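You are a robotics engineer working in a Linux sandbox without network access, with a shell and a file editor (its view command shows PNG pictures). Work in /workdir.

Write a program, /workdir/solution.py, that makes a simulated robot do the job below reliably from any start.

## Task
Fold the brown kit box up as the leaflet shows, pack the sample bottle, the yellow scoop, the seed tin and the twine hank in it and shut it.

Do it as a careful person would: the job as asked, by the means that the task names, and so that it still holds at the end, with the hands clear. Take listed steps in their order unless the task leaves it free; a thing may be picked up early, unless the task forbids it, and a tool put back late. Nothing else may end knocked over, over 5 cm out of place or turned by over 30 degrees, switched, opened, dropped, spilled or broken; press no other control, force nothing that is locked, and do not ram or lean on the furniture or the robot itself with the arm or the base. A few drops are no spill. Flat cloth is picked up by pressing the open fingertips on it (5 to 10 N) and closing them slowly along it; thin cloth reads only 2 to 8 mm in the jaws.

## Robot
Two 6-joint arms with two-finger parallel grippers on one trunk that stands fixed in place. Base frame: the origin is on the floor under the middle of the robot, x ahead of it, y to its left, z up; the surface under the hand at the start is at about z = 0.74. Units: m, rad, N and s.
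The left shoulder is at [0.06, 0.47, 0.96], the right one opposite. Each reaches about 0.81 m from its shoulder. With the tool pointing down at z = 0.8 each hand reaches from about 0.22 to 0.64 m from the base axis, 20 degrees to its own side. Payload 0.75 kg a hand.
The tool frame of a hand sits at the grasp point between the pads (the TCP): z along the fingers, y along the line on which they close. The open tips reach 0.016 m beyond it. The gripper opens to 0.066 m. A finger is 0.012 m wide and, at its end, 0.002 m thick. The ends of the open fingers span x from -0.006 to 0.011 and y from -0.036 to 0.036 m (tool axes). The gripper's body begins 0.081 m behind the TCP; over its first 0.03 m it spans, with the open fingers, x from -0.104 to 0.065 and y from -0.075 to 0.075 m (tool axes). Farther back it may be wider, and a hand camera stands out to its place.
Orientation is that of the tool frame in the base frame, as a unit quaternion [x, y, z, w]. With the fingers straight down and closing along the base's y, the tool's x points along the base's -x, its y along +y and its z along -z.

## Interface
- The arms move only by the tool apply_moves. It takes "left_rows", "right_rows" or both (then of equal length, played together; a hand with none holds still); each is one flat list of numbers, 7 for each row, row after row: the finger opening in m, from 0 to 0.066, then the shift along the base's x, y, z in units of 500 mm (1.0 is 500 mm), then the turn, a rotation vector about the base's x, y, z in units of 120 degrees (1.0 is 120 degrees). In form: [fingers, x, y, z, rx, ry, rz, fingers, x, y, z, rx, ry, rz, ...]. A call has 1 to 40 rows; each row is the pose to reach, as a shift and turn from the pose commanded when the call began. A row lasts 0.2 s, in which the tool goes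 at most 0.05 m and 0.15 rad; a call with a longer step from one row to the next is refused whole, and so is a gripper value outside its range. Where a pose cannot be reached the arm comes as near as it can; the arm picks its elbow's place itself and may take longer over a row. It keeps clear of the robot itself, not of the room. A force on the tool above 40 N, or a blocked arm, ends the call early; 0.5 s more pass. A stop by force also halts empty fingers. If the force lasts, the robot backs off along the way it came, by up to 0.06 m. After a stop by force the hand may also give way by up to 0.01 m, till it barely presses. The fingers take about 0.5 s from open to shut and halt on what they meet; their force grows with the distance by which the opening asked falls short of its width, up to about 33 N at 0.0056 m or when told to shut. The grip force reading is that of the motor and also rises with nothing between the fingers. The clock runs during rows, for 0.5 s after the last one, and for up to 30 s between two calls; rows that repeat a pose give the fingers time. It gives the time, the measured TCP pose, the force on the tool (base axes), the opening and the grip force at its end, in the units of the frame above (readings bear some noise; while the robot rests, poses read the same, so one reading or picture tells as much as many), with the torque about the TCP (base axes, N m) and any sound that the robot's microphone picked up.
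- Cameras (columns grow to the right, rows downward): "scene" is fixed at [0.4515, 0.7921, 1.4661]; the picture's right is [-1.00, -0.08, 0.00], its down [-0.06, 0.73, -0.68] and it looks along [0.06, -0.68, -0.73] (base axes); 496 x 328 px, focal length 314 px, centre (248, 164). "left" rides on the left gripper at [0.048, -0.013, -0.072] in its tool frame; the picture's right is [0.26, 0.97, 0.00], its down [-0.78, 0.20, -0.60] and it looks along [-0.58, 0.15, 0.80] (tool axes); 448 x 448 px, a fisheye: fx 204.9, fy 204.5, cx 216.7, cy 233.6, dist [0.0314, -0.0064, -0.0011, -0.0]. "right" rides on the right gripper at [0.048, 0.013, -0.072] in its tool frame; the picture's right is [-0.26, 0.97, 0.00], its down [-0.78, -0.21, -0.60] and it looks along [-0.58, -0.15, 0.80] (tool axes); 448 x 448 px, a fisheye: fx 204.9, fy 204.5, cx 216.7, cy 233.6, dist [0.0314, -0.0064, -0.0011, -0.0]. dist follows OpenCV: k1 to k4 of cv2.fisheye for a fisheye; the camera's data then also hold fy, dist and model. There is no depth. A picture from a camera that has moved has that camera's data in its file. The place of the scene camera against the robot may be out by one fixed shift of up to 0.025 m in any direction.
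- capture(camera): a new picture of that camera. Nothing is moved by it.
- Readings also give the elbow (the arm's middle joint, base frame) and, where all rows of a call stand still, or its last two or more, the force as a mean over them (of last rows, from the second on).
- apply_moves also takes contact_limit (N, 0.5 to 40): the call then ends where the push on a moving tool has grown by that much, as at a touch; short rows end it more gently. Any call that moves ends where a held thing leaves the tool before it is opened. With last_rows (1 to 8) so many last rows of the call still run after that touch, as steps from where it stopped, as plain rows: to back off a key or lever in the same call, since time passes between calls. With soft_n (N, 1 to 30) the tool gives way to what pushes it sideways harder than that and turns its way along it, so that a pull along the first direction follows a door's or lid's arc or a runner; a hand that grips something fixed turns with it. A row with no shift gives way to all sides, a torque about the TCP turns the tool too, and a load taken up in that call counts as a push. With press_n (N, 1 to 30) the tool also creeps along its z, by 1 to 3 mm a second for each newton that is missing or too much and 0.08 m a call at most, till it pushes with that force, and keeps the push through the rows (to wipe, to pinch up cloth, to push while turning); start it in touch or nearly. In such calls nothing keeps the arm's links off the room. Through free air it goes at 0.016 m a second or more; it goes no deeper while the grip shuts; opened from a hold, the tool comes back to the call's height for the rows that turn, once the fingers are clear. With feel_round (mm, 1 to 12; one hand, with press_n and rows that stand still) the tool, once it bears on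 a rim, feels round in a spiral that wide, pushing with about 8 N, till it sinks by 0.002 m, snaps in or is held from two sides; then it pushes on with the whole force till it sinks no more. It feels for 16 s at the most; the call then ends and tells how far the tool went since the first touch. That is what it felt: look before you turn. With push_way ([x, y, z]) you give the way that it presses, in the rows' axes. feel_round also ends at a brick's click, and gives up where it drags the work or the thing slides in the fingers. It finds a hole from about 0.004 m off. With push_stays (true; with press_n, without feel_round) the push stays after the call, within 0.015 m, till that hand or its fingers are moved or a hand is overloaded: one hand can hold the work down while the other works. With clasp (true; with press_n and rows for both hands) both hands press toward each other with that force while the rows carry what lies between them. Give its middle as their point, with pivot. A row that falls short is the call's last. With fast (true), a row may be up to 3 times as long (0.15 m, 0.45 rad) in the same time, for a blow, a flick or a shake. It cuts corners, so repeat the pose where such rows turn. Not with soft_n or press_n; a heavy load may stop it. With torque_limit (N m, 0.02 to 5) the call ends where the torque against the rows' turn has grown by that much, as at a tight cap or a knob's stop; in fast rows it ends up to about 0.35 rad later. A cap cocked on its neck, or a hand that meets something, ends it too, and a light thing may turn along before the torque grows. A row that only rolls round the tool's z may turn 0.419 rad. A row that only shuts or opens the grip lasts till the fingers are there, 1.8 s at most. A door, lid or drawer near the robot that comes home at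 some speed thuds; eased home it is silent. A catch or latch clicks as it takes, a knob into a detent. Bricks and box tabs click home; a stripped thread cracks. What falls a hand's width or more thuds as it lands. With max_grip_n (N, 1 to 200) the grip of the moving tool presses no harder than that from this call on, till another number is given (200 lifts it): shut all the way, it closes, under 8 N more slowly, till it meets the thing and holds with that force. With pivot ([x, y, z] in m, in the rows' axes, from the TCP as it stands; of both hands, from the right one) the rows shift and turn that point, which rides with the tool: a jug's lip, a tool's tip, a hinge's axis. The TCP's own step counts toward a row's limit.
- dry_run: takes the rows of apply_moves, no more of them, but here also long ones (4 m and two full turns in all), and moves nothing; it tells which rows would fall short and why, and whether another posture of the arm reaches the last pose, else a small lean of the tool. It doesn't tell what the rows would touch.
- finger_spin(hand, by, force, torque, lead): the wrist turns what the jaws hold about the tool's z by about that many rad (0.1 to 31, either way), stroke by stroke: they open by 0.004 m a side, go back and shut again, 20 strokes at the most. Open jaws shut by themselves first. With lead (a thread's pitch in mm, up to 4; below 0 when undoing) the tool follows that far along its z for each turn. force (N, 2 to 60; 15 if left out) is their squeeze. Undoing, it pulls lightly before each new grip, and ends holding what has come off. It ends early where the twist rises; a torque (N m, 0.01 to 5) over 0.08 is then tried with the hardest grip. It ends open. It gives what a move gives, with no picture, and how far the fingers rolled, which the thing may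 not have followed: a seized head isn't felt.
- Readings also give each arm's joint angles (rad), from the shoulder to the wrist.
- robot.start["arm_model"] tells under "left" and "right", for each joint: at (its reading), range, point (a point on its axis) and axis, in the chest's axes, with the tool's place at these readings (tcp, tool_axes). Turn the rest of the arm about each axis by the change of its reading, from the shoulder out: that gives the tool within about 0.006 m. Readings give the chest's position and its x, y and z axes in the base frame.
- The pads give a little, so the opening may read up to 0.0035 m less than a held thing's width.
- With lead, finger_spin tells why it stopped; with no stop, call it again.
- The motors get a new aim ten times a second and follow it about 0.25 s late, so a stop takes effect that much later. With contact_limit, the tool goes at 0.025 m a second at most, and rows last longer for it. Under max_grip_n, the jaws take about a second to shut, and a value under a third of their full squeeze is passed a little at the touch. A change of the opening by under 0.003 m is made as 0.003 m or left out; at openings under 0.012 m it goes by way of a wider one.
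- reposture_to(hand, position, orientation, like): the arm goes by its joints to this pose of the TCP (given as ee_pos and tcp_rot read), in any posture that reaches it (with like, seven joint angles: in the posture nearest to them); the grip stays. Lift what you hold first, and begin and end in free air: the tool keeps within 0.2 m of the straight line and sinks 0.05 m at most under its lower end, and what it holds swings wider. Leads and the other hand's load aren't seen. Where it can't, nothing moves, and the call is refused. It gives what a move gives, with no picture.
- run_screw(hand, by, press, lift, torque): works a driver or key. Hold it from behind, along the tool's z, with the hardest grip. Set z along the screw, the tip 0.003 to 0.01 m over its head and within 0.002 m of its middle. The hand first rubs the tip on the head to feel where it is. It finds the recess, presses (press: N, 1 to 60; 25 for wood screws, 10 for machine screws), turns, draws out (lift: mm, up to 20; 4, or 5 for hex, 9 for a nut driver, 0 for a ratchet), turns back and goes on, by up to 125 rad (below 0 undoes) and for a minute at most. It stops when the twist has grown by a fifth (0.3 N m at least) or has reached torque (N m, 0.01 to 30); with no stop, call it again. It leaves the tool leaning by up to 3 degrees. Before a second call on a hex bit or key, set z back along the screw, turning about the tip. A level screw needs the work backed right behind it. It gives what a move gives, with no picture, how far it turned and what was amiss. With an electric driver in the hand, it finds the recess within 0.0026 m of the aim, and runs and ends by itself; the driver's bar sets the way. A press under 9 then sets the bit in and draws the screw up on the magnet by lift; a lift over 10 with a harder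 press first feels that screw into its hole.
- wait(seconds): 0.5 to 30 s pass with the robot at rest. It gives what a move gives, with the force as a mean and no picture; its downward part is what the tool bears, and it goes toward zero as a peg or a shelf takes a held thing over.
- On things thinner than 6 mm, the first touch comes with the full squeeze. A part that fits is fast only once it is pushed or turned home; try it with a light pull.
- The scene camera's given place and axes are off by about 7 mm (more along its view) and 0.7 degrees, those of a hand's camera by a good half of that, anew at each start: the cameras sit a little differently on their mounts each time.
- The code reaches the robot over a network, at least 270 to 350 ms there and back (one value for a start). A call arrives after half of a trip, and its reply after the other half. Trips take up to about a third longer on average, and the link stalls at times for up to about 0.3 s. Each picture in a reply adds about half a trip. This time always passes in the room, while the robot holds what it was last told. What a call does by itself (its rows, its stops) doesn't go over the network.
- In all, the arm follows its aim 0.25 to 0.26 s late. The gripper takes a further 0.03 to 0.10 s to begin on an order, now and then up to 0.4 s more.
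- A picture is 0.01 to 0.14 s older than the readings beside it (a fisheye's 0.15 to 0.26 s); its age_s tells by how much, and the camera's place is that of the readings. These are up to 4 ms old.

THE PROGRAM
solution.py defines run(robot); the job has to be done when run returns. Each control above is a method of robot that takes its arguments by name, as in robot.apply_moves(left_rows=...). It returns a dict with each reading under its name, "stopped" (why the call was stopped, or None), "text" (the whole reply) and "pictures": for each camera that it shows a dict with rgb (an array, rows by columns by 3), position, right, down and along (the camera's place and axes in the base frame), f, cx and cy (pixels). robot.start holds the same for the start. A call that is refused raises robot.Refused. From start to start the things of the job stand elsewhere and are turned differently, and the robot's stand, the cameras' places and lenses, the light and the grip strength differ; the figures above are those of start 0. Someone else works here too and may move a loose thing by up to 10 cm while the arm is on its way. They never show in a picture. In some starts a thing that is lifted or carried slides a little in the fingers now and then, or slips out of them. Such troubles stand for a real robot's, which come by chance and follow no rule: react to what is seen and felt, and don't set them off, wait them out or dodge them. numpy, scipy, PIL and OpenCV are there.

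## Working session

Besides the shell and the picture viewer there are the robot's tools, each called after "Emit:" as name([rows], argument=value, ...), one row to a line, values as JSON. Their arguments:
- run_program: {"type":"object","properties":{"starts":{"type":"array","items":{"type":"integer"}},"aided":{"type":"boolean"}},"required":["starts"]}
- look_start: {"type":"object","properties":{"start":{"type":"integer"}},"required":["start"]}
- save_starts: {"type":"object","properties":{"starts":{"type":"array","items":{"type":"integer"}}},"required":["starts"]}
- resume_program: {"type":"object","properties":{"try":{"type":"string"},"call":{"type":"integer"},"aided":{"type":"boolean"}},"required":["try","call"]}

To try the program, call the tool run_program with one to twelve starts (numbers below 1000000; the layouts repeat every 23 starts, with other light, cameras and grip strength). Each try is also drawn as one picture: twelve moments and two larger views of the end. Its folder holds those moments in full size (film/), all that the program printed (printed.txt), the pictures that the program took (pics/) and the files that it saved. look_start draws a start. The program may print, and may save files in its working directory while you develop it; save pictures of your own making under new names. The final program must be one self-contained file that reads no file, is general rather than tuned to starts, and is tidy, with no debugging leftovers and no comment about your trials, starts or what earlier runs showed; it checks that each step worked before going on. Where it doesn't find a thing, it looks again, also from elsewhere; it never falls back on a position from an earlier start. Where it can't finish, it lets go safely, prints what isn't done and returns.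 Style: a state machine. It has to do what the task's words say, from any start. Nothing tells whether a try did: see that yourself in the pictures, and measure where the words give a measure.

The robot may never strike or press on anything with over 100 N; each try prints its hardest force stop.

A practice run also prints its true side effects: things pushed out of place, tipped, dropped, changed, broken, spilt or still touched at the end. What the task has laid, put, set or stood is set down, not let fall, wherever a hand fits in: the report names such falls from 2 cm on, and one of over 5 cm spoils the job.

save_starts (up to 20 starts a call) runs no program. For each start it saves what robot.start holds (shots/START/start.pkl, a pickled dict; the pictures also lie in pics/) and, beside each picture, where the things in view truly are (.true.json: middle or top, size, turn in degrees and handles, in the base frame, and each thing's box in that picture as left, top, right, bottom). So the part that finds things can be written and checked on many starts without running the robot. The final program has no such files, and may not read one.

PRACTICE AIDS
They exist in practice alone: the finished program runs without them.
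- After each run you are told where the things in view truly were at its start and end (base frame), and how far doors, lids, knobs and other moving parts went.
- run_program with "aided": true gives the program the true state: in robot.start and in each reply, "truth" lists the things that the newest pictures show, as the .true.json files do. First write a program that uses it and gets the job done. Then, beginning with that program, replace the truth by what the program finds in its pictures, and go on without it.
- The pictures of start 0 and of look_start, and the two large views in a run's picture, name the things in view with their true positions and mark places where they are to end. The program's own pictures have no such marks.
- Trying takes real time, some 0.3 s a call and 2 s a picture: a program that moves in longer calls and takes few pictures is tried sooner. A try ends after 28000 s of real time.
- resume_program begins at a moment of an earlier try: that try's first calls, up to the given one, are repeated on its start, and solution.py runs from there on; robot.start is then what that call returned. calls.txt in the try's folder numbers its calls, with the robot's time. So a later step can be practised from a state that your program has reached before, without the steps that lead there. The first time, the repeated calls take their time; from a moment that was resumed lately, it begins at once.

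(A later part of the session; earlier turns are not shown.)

```bash
cd /workdir && cat dev/f5.py && cat dev/g1.py dev/g3.py dev/g5.py
```

```text
FLAT=-2.3;DWELL=0;GROOVE=999
def kept(th): return max(0,0.63*th-8.7)
def dirn(a): return np.array([math.cos(rad(a)),math.sin(rad(a))])
class Flap:
    """A panel seen along its crease: u outward, z up, in mm."""
    def __init__(s,B,name):
        s.name=name;s.at,s.out,s.L=SPOTS[name];s.rest=(B.trk.angle('top'),B.trk.angle('inner'))
    def outline(s,th):
        a,b=s.rest;links={'front':[(43,th),(7,th+a),(0.1,th+a+b)]}.get(s.name,[(s.L,th)]);p=np.array([0,1.5]);pts=[]
        for l,a in links: pts+=[p+x*dirn(a)+1.5*dirn(a-90) for x in np.linspace(0,l,int(l)+2)];p=p+l*dirn(a)
        return np.array(pts)
    def corner(s,th): return s.outline(th)[-1]
    def kept(s,th): return kept(th)
    def gap(s,d,th,t):
        r=s.outline(th)-[-d,3];u=r@dirn(t);up=r@dirn(t+90)>-0.3;up[-1]=True
        return u[up].max()
    def lean(s,d,th,e):
        r=s.outline(min(th,110))-[-d,3];x,z=r[-1];a,b=s.outline(th)[-10]-[-d,3]
        t=math.degrees(math.atan2(z,x)-math.asin(min(e/math.hypot(x,z),1)))+max(0,th-110)*0.6
        return min(t,50,max(12,math.degrees(math.atan2(b,a))) if th>100 else 50)
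def settle(B,h):
    if np.linalg.norm(B.true(h)[0]-B.A[h].pose[0])>0.011: log('  ! off');p,R=B.A[h].pose;B.resync(h);B.move(**{h:[(p,R),HOLD]})
#        squeeze, lifts from (<2, <6, more), set for a full fold, end, need, farthest inner tip
RECIPE={'sid':(12,(28,45,58),19,140,72,26),'win':(12,(28,45,58),5,164,86,38),'fla':(17,(28,45,58),9,168,88,40),'inn':(14,(38,52,66),19,142,58,23),'fro':(16,(40,50,60),12,88,33,26)}
CYC=10
def fold(B,h,name,cam,N=14,TT=4):
    flat=FLAT-0.7;redo=0;S=Flap(B,name);at,out=S.at,S.out;K=crease(B,at,out,cam);th0=angle(B,name);P,lifts,ripe,end,need,far=RECIPE[name[:3]]
    room=lambda th:min(63.3-S.outline(min(th,90))[:,0].max(),far if name!='inner' or th<GROOVE else 0.5);high=lambda th:(62 if name=='front' else 0)+max(25,S.corner(th)[1]+12)
    D=room(th0);D0=min(D,60-max(chain(th0,*S.rest,39.5)[0],0)) if name=='front' else D;travel(B,h,*K.pose(-D0,high(th0),flat,66)[:3]);look(B,h,'hover');K=crease(B,at,out,cam)
    if D0<D: B.move(v=0.012,**{h:[K.pose(-D0,high(th0),flat,66),K.pose(-D0,9+43*math.sin(rad(th0))/2,flat,66),K.pose(-D,8,flat,66,T=2,n=4)]})
    r=K.o[:2]-SH[h][:2];line=f'{name} psi{math.degrees(math.acos(unit(r)@K.ex[:2])):.0f} r{np.linalg.norm(r):.2f}';det(line);way=[];t0=B.last['clock']
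    for cycle in range(CYC):
        groove=name=='inner' and D<2;zt=3+groove*7*math.sin(rad(S.rest[0]));B.move(v=0.008,**{h:way+[K.pose(-D,zt,flat,66),K.pose(-D,zt,flat,66,N=N*(0.5 if groove else 1),n=2,T=-4*groove),(None,None,None,3)]});f0=force(B,h,K);c0=K.o.copy()
        look(B,h,'down');K=crease(B,at,out,cam);tp=K.tips(B,h);slid=(K.o-c0)@K.ex*1000;th0=angle(B,name);d=-tp[0][0];t=flat;line+=f' {th0:.0f}';S=Flap(B,name)
        if abs(tp[0][1]-zt)>5 or d<(5 if name!='inner' else -4):
            line+=' miss';det('  miss',tp);D=room(th0);way=[K.pose(-D,high(th0),flat,66,n=4)];continue
        K.o=K.o+[0,0,(tp[0][1]-3)/1000]
        xe=S.outline(min(th0,90))[:,0].max();e=S.corner(th0)[1];g=min(d+xe,63.5)+0.3;ps=[];soft=th0>=12
        if not soft:
            for i in range(5):
                g-=3.1
                B.move(**{h:[K.pose(-d,3,t,d+xe,g,N=N,T=TT),HOLD]});w,f=grip(B,h);ps.append(f);det('      bite',round(t,2),round(K.tilt(B,h),2),K.tips(B,h),w,f,force(B,h,K))
                if f>(min(P-2,9.5) if th0<2 else 4): break
                t+=0.45 if f<5 else 0.15
            d=min(d,w-xe+1+f/15)
            if th0<2 and redo<4 and (ps[0]>5.5 or len(ps)>4):
                redo+=1;flat=flat-1.0 if ps[0]>5.5 else t-1.1;line+=f' ({flat:.1f})';way=[K.pose(-d,3,t,w,w+2,n=2),K.pose(-d,9,flat,w,w+2),K.pose(-D,9,flat,66,n=2)];continue
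        else: g=grip(B,h)[0]
        full=th0>ripe;line+=f" {'Z' if full else 'A' if th0<2 else 'B'}"
        top=end if full else lifts[int(th0>=2)+int(th0>=6)] if name!='inner' else min(96,42+th0*2.8);th=th0-2.5*soft;up=[];off=t-S.lean(d,th0,e) if th0<60 else 0
        while th<top:
            th=min(top,th+(2.5 if th<min(th0+25,50) else 4.5 if th<70 else 7));t=S.lean(d,th,e)+off*max(0,1-(th-th0)/70) if th0<60 else min(flat+(th-th0),S.lean(d,th,0))
            G=S.gap(d,th,t);sq=np.interp(th,[20,60,100],[P/4.5,P/6.5,2.5])+(3 if th<65 or name=='front' else 0)
            if G-g<sq: g-=max(3.1,sq-(G-g));d-=0.5*(th<70)
            up.append((th,t,G,(-d,3,t,G,max(g,0),-1,N,1,-4 if groove else np.interp(th,[0,60,130,160],[TT,max(5,TT*0.7),5,1]))))
        ok=True;cuts=[0]+[i for i in range(1,len(up)-2) if int(up[i][1]/17)>int(up[i-1][1]/17) and up[i][0]>45 and full]+[len(up)]
        for i,j in zip(cuts,cuts[1:]):
            rows=[K.pose(*u[3]) for u in up[i:j]];ok=B.move(opts=dict(max_grip_n=P),**{h:rows[:1]+[HOLD]*int(soft and i==0)+rows[1:]+[HOLD]*int(full and j==len(up))})
            if not ok: break
            e=B.true(h)[0]+B.true(h)[1]@[0.0047,0,0.016]-B.A[h].pose[0]-B.A[h].pose[1]@[0.0047,0,0.016];K.o=K.o+np.clip(e,-0.004,0.004)*0.8;det('     seg',round(up[j-1][0]),(np.array([e@K.ex,e@K.xt,e[2]])*1000).round(1),force(B,h,K),grip(B,h))
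        DWELL and B.r.wait(seconds=DWELL);B.cap(h,name);a=(round(angle(B,name)),[round(angle(B,k)) for k in ('top','fearR','fearL')]*(name in('inner','front')),grip(B,h),force(B,h,K),K.tips(B,h)[0],round(K.tilt(B,h)));way=[];low=S.kept(top)
        line+=f'>{a[0]:.0f}'+'!'*int(a[0]<top-12)
        if ok:
            for th,t,G,_ in up[-2::-1]:
                if th<low-2: break
                if th<70 and len(way)%2==0 and th>low+8: way.append(None);continue
                if G-g>np.interp(th-low,[0,15],[4.5,5.5]): g+=max(3.1,G-g-3)
                way.append(K.pose(-d,3,t,G,g,N=N*0.65,T=min(2,(th-low)/4)))
            way=[w for w in way if w]
        else: t=K.tilt(B,h);G=grip(B,h)[0]
        way+=[K.pose(-d,3,t,G,min(66,G+5),N=N/3,n=2)]
        det(f'  {th0:.1f} I{tp[0]} s{slid:.0f} {f0}',ps,'->',top,*a,'' if ok else 'STOP')
        if full:
            G=min(66,d+max(0,S.outline(low)[:,0].max())+12);t=max(low-90,flat)
            B.move(opts=dict(max_grip_n=200),**{h:way+[K.pose(-d,6,t,G,n=2),K.pose(-d,max(62,S.corner(low)[1]+15+35*(name=='front')),0,G),HOLD]});look(B,h,'free');th0=angle(B,name);way=[];K=crease(B,at,out,cam);D=room(th0)
            if th0>=need: break
            way=[K.pose(-D,max(58,high(th0)),flat,66,n=3)]
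        else:
            B.move(opts=dict(max_grip_n=200),**{h:way+[K.pose(-d,6,max(flat,t-6),66,n=2),K.pose(-d,8,flat,66,n=2),HOLD]});settle(B,h);look(B,h,'up');K=crease(B,at,out,cam);th0=angle(B,name);S=Flap(B,name);D=room(th0);way=[K.pose(-D,8+5*(D<2),flat,66,n=2)]
    else: B.move(**{h:way+[K.pose(-D,62,0,66)]})
    log(line,f'= {th0:.0f} in {B.last["clock"]-t0:.0f}s');return th0>=need
def hull(B):
    fr=panel_frames(B.trk.x[ANG]);return np.concatenate([np.c_[np.array(PANELS[n][3]),np.zeros(len(PANELS[n][3]))]@fr[0][k].T+fr[1][k] for k,n in enumerate(NAMES)])[:,:2]/1000
SPOTS=dict(FLAPS,inner=((0,-116.5),(0,-1),39.5),front=((0,-66.5),(0,-1),46),fearR=((90,-55),None,0),fearL=((-90,-55),None,0),bearR=((90,55),None,0),bearL=((-90,55),None,0))
def ease(c,yaw,name):
    """How well the left arm works at this panel, for boxes at c turned by yaw: under 0 it cannot."""
    at,out,L=SPOTS[name];z=np.exp(1j*np.radians(yaw));p=c+z*complex(*at)/1000;u=p-complex(*SH['left'][:2]);r=abs(u)
    m=[(r-0.30)/0.09,(0.56-r)/0.07,(p.real-0.31)/0.02,(0.545-p.imag)/0.02]
    if out:
        ex=z*complex(*out);psi=np.degrees(abs(np.angle(ex/u)));e=p+ex*(L+4)/1000;w=p-ex*0.17
        m+=[(psi-36)/25,(e.real-0.305)/0.015,(0.545-e.imag)/0.015,(0.575-abs(w-complex(*SH['left'][:2])))/0.06,(w.real-0.27)/0.03,(abs(w-complex(*SH['left'][:2]))-0.24)/0.05,(0.66-w.real)/0.03,0.3+(165-psi)/45]
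        if name=='front': m+=[(125-psi)/25]
    return np.minimum(np.min(m,0),1)
def arrange(B,names,turn=True):
    c,Rb=B.frame();c0=complex(*c[:2]);y0=B.trk.x[5]
    if min(ease(c0,y0,n) for n in names[:1+(names[0]=='inner')])>(0.45 if turn else 0.15): return
    X,Y,A=np.meshgrid(np.arange(0.33,0.56,0.01),np.arange(0.16,0.52,0.01),y0+(np.arange(-175,176,5.) if turn else np.zeros(1)),indexing='ij');C=(X+1j*Y).ravel();A=A.ravel()
    H=hull(B);P=C[:,None]+np.exp(1j*np.radians(A))[:,None]*(H[:,0]+1j*H[:,1]);now=c0+np.exp(1j*rad(y0))*(H[:,0]+1j*H[:,1])
    ok=(P.imag.min(1)>min(0.14,now.imag.min() if not turn else 1))&(P.real.max(1)<0.665)&(P.real.min(1)>0.2);score=0;run=np.ones(len(C),bool)
    for i,n in enumerate(names):
        e=ease(C,A,n);run&=e>(0.55 if i else 0.1);score=score+run*((0.3+e)*(2 if i==0 else 0.6))
    score=np.where(ok,score-abs(A-y0)/300-abs(C-c0)*2,-9)
    for k in np.argsort(-score)[:600:3]:
        plan=carry_plan(B,C[k],A[k]) if turn else 1
        if plan: break
    det('arrange',names[0],np.round(C[k],2),round(A[k]),[round(float(ease(C[k],A[k],n)),1) for n in names])
    if turn: carry(B,*plan)
    else: drag(B,'left',(0,0),(C[k].real,C[k].imag))
def carry_plan(B,to,yaw,h='left'):
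    c,Rb=B.frame();c0=complex(*c[:2]);y0=B.trk.x[5];best=None;n=max(2,int(abs(yaw-y0)/12),int(abs(to-c0)/0.03));H=hull(B);H=H[:,0]+1j*H[:,1];path=[]
    for f in np.linspace(0,1,n+1):
        a=y0+(yaw-y0)*f;z=np.exp(1j*rad(a));mid=(c0+np.exp(1j*rad(y0))*0.05j)*(1-f)+(to+np.exp(1j*rad(yaw))*0.05j)*f;p=mid-z*0.05j;P=p+z*H
        if 0<f<1: p+=1j*max(0,min(0.14,(c0+np.exp(1j*rad(y0))*H).imag.min())-P.imag.min())-max(0,P.real.max()-0.665)
        path.append((np.array([p.real,p.imag,0.74]),Rz(rad(a))))
    for name in ('sideR','sideL'):
        th=angle(B,name);at,out,L=FLAPS[name];at=(at[0],25)
        if th<60: continue
        for s in (1,-1):
            pose=lambda fr,a,g,up=0,at=at,out=out,s=s,th=th:Crease(*fr,at,out,(0,s)).pose(a*math.cos(rad(th)),1.5+a*math.sin(rad(th))+up,(th-90)*0.7,g,side=0)[:3]
            qs=[ik(h,*pose(path[0],62,0)[:2])]+[ik(h,*pose(fr,20,0)[:2]) for fr in path]+[ik(h,*pose(path[-1],62,0)[:2])]
            if any(q is None for q in qs): continue
            qs=np.unwrap(qs,axis=0);cost=abs(qs[:,5]).max()+0.3*abs(qs[0]-B.A[h].q).max()
            if (qs>HI-.1).any() or (qs<LO+.1).any() or qs[:,4].min()<0.32 or min(pose(fr,20,0)[0][0] for fr in path)<0.28: continue
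            if best is None or cost<best[0]: best=(cost,pose)
    return best and (best[1],path)
def carry(B,pose,path,h='left'):
    travel(B,h,*pose(B.frame(),58,36));look(B,h,'carry');fr=B.frame()
    B.move(v=0.012,**{h:[pose(fr,20,36),pose(fr,20,0)+(3,),HOLD]});w=grip(B,h)
    B.move(v=0.02,w=0.1,**{h:[pose(fr,20,0,4)]+[pose(f,20,0,4) for f in path[1:]]+[pose(path[-1],20,0,1)+(3,),pose(path[-1],20,36,1)+(3,),pose(path[-1],60,36),HOLD]});look(B,h,'carried')
    det('  carried',w,state(B),f't={B.last["clock"]:.0f}')
def do_fold(B,name,**k):
    h='left';at,out,L=SPOTS[name];cam=pick_cam(B,h,at,out,[(-20,30,0,66),(-20,3,15,60),(-20,3,30,60),(-25,3,50,20)]);return fold(B,h,name,cam,**k)
def ear(B,name,N=15,h='left'):
    sx,sy=np.sign(SPOTS[name][0]);P=np.array([12,33.]);loc=lambda q,z:(sx*(101.5-q[0]),sy*(63.3-q[1]),z)
    path=[(-36,-8),(-24,-19),(-9,-24),(6,-23),(20,-14),(28,-2),(29,8),(28.5,14)];best=None
    for sign in (1,-1):
        qs=[ik(h,*two(B,loc(P,3),loc(q,6),sign)[:2]) for q in path]
        if any(q is None for q in qs): continue
        cost=max(abs(q[5]) for q in qs)+10*max(abs(a-b).max()>2 for a,b in zip(qs,qs[1:]))
        if best is None or cost<best[0]: best=(cost,sign)
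    sign=best[1];pose=lambda q,z,up=0,**k:two(B,loc(P,3+up),loc(q,z+up),sign,**k);t0=B.last['clock']
    travel(B,h,*pose(path[0],7,52)[:3]);look(B,h,'ear');y0=B.trk.x[5];zs=[3+np.linalg.norm(P-q)*0.07 for q in path]
    B.move(v=0.012,**{h:[pose(path[0],7,52),pose(path[0],7),pose(path[0],7,N=N,n=2)]+[pose(q,z,N=N,n=2) for q,z in zip(path[1:],zs[1:])]+[HOLD]});B.cap(h,name);a=angle(B,name),grip(B,h),force(B,h)
    B.move(**{h:[pose(path[k],zs[k],N=N,n=2) for k in (6,5)]+[pose(path[4],zs[4],N=N,n=2),pose((12,-24),7,N=4,n=2),pose((12,-24),7,3,n=2),pose((12,-24),7,60),HOLD]});look(B,h,'free')
    log(name,*a,'=',angle(B,name),f'turned {B.trk.x[5]-y0:.0f} in {B.last["clock"]-t0:.0f}s')
def slanted(p,tilt,N=0,up=0,g=0.03,n=1,turn=0):
    """The right hand leaning toward its shoulder, its tips on p."""
    u=Rz(rad(turn))@unit((p-SH['right'])*[1,1,0]);t=rad(tilt);Z=u*math.sin(t)-UP*math.cos(t);X=-u*math.cos(t)-UP*math.sin(t);R=np.array([X,np.cross(Z,X),Z]).T
    arm=R@[0.0098,0,0.016];F=np.array([0,0,-N]);return p+UP*up-arm,R,g,n,np.r_[F,np.cross(arm,F)]
slanted0=slanted
def pin(B,at,N=20,tilt=38,g=0.03):
    slanted=lambda *a,**k:slanted0(*a,g=g,**k);h='right';p=W(B,at);B.repost(h,*slanted(p,tilt,up=0.07)[:2]);B.move(right=[slanted(p,tilt,up=0.04),HOLD]);q=look(B,h,'pin');p=W(B,at)
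    B.move(v=0.012,right=[slanted(p,tilt,up=0.04),slanted(p,tilt),slanted(p,tilt,N,n=4),(None,None,None,3)]);B.pinned=slanted(p,tilt,N);log('pin',q,((B.true(h)[0]-B.A[h].pose[0])*1000).round(),force(B,h),f'r{np.linalg.norm((p-SH[h])[:2]):.2f}');return p
def unpin(B,p,tilt=38,g=0.03):
    slanted=lambda *a,**k:slanted0(*a,g=g,**k);B.pinned=None;B.move(right=[slanted(p,tilt,n=4),slanted(p,tilt,up=0.09),HOLD])
def rolled(K,F,A,T0,s,t,N=0,sq=0,up=0,n=1,T=0):
    I=np.array([0,1.5])+43*dirn(F)+7*dirn(F+T0)+s*dirn(F+A)+1.5*dirn(F+A-90);g=(1.5-dirn(F-90)@(I-[0,1.5]))/(dirn(F-90)@dirn(t))
    return K.pose(I[0],I[1]+up,t,min(g,66),min(max(g-sq,0),66),N=N,n=n,T=T)
def push(K,u,z,t,g,H=0,n=1):
    p,R,g,n,w=K.pose(u,z,t,g,side=1,n=n);F=-K.ex*H;return p,R,g,n,np.r_[F,np.cross(K.o+K.ex*u/1000+UP*z/1000-p,F)]
def roll_over(B,h='left'):
    at,out,_=SPOTS['front'];cam=pick_cam(B,h,at,out,[(-10,75,0,60),(-25,45,-20,40),(-8,14,0,10)]);K=crease(B,at,out,cam);F=angle(B,'front');S=Flap(B,'front');T0=min(S.rest[0],90);A=sum(S.rest)
    x=S.outline(F)[:,0].max();travel(B,h,*push(K,x+7,88,0,66)[:3]);look(B,h,'roll');K=crease(B,at,out,cam);B.said={};log('roll',state(B))
    arc=[push(K,S.outline(f)[:,0].max(),43*math.sin(rad(f))-10,0,66,np.interp(f,[F,F+15],[1,6])) for f in np.linspace(F,86,6)];T1=lambda a:max(T0,np.interp(a,[140,180],[5,85]))
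    for tag,way in (('0',[push(K,x+7,43*math.sin(rad(F))-10,0,66)]+arc),('a',[push(K,4,33,-33,66,6),rolled(K,87,A,T0,34,-30,0,0,up=2,n=3,T=6)]),
        ('b',[rolled(K,88,100,T1(100),34,-20,4,0,n=3,T=5),rolled(K,89,125,T1(125),33,-10,9,1,n=4,T=4)]),('c',[rolled(K,90,150,T1(150),33,-3,8,3,n=4,T=2)]),('d',[rolled(K,90,178,T1(178),32,3,6,6,n=5,T=1)]),('e',[rolled(K,90,180,90,32,3,10,10,n=3)])):
        ok=B.move(v=0.008,**{h:way+[HOLD]});rep(B,h,K,tag)
        if not ok: break
    p,R=B.true(h);g=grip(B,h)[0]/1000+0.016;B.move(**{h:[(p,R,min(g,0.066),4),(p+UP*0.06,R),HOLD]});rep(B,h,None,'free',1);B.cap('scene')
def place(B,to,yaw):
    for i in range(3):
        y0=B.trk.x[5];d=(yaw-y0+180)%360-180
        if abs(d)<6 and abs(complex(*B.frame()[0][:2])-to)<0.015: return
        for c,a in [(to,y0+d),(to,y0+d-360*np.sign(d))]+[(complex(x,y),y0+e/2) for e in (d,d-360*np.sign(d)) for x in (0.44,0.40,0.48) for y in (0.36,0.32,0.40)]:
            plan=carry_plan(B,c,a)
            if plan: break
        carry(B,*plan)
def job(B):
    h='left';wake(B);c,Rb=B.frame();sides=sorted(('sideR','sideL'),key=lambda n:-max(ease(complex(x,c[1]),B.trk.x[5],n)-abs(x-c[0])*3 for x in np.arange(0.35,0.5,0.01)))
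    for i,n in enumerate(sides):
        arrange(B,[n],i>0)
        if not do_fold(B,n): return
    place(B,0.45+0.37j,155);log(state(B),B.last['clock']);p=pin(B,(0,222,3));ear(B,'fearR');ear(B,'fearL')
    if do_fold(B,'inner') and do_fold(B,'front'): roll_over(B)
    unpin(B,p)
def outer(K,O,t,g,H=0,V=0,gc=None,n=1,at=1):
    p,R,g_,n,w=K.pose(O[0],O[1],t,g,gc,side=1,n=n);F=-K.ex*H-UP*V;q=np.array(O)-(1-at)*g*dirn(t)
    return p,R,g_,n,np.r_[F,np.cross(K.o+K.ex*q[0]/1000+UP*q[1]/1000-p,F)]
def chain(F,T,I,s):
    ridge=np.array([0,1.5])+43*dirn(F)+7*dirn(F+T);return ridge+s*dirn(F+T+I)+1.5*dirn(F+T+I-90)
STEPS=((90,37,32,0,4,-3,.5),(115,33,32,0,4,-1,.2),(140,25,32,3,0,1,.2),(160,18,32,6,-2,1,.3),(180,13,32,10,-2,0,.5))
def roll(B,h='left',STEPS=STEPS):
    at,out,_=SPOTS['front'];cam=pick_cam(B,h,at,out,[(-10,75,0,60),(-25,45,-50,40),(-8,14,0,10)]);K=crease(B,at,out,cam);F=angle(B,'front');T0=angle(B,'top');S=Flap(B,'front')
    x=S.outline(F)[:,0].max();travel(B,h,*outer(K,(x+8,90),0,66)[:3]);look(B,h,'roll');K=crease(B,at,out,cam);B.said={};log('roll',state(B));H,V=7,2.5
    def go(tag,way,**k):
        ok=B.move(**k,**{h:way});rep(B,h,K,f'{tag} H{H:.0f} V{V:.0f}')
        if not ok: raise Stop(tag)
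    def fix(tag,O,t,g,at=1,gc=None,n=1):
        nonlocal H,V
        H+=np.clip(0.45*(87-angle(B,'front')),-3,3);m=K.tips(B,h)[1];V+=np.clip(0.5*(m[1]-O[1]),-4,4);go(tag,[outer(K,O,t,g,H,V,gc,at=at,n=n)])
    try:
        B.move(**{h:[outer(K,(x+8,22),0,66)]})
        go('up',[outer(K,(x,22),0,66,0,0),outer(K,(3,36),0,66,H,V,n=8)],v=0.008);fix(' ',(3,36),0,66)
        go('tilt',[outer(K,(3,37),-50,66,H,V)]);fix(' ',(3,37),-50,66)
        go('over',[outer(K,(3,37),-50,40,H,V,n=3)])
        for A,zo,s,sq,dv,dh,at in STEPS:
            T1=max(T0,np.interp(A,[90,120,180],[15,45,68]));I=chain(89,T1,A-T1,s);O=np.array([2.2,zo]);d=O-I;g=np.linalg.norm(d);t=math.degrees(math.atan2(d[1],d[0]));H+=dh;V+=dv
            go(A,[outer(K,O,t,g,H,V,g-sq,at=at,n=3)],v=0.008);fix(' ',O,t,g,at,g-sq)
    except Stop: pass
    return K,(O,t,g,H,V)
def job(B):
    h='left';B.cap('scene');p,R=B.true(h);B.repost(h,np.array([0.45,0.36,0.92]),R);rep(B,h,None,'top',1)
    pp=pin(B,(0,250,3),N=13);K,_=roll(B)
    p,R=B.true(h);g=grip(B,h)[0]/1000+0.016;B.move(**{h:[(p,R,min(g,0.066),4),(p+UP*0.06,R),HOLD]});rep(B,h,None,'free',1);B.cap('scene')
def poke(B,p,lean,X,n=1,g=0):
    """Shut tips at p (box mm), the tool's top leaning by the vector lean (degrees, box axes), its x near X."""
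    c,Rb=B.frame();a=np.linalg.norm(lean);Z=-Rb@np.r_[unit(np.array(lean,float))*math.sin(rad(a)),math.cos(rad(a))];x=unit(X-Z*(X@Z));R=np.array([x,np.cross(Z,x),Z]).T
    return c+Rb@np.array(p,float)/1000-R@[0.0047,0,0.016],R,g,n
def best_roll(B,h,make):
    best=None
    for a in range(0,360,90):
        X=B.frame()[1]@np.r_[dirn(a),0];q=B.A[h].q;cost=0
        for w in make(X):
            q1=ik(h,*w[:2])
            if q1 is None or (q1>HI-.08).any() or (q1<LO+.08).any() or q1[4]<0.25: cost=1e9;break
            cost+=abs(q1-q).max();q=q1
        if best is None or cost<best[0]: best=(cost,X)
    return best[1] if best[0]<1e8 else None
def ear2(B,name,top=158,h='left'):
    sx,sy=np.sign(SPOTS[name][0]);t0=B.last['clock'];line=name
    def at(a,s,g,up=0,n=1):
        c,Rb=B.frame();along=np.array([-sx*math.sin(rad(a)),sy*math.cos(rad(a)),0]);X=s*Rb@along;R=np.array([X,np.cross(-UP,X),-UP]).T
        lean=38/math.tan(rad(np.interp(a,[a0,70],[b0,89])))
        return c+Rb@(np.array([sx*(101.5+lean),sy*63.3,29+up])+along*35)/1000-R@[0.0047,0,0.016],R,g/1000,n
    for stroke in range(3):
        a0=angle(B,name);b0=angle(B,'side'+name[-1])
        if a0>80: break
        def reach(s):
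            q=ik(h,*at(a0,s,0)[:2]);return -99 if abs(q[5])>3 else min(top,a0+math.degrees(3-q[5]*np.sign(ik(h,*at(a0+5,s,0)[:2],q)[5]-q[5])))
        s=max((1,-1),key=reach);end=reach(s)
        travel(B,h,*at(a0,s,26,35)[:3]);look(B,h,'ear');a0=angle(B,name);low=0.58*end-3
        B.move(v=0.016,opts=dict(max_grip_n=12),**{h:[at(a0,s,26,35),at(a0,s,26),at(a0,s,0,n=2),(None,None,None,3)]});w=grip(B,h)
        B.move(w=0.14,**{h:[at(a,s,0) for a in np.linspace(a0,end,int((end-a0)/8)+2)]+[HOLD]});B.cap(h,name);line+=f' {a0:.0f}>{angle(B,name):.0f}/{end:.0f} side {angle(B,"side"+name[-1]):.0f} {w} {force(B,h)}'
        B.move(w=0.14,opts=dict(max_grip_n=200),**{h:[at(a,s,0) for a in np.linspace(end,low,int((end-low)/8)+2)]+[at(low,s,20,n=3),at(low,s,20,35),HOLD]});look(B,h,'free')
    log(line,'=',state(B),f'in {B.last["clock"]-t0:.0f}s')
def front(B):
    if do_fold(B,'inner',TT=9,N=13) and do_fold(B,'front',N=13,TT=9):
        roll(B);p,R=B.true('left');g=grip(B,'left')[0]/1000+0.016;B.move(left=[(p,R,min(g,0.066),4),(p+UP*0.06,R),HOLD]);rep(B,'left',None,'free',1)
def job(B):
    h='left';B.cap('scene');p,R=B.true(h);B.repost(h,np.array([0.45,0.36,0.92]),R);rep(B,h,None,'top',1);log(state(B))
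    pin(B,(0,250,3),N=13);front(B)
```

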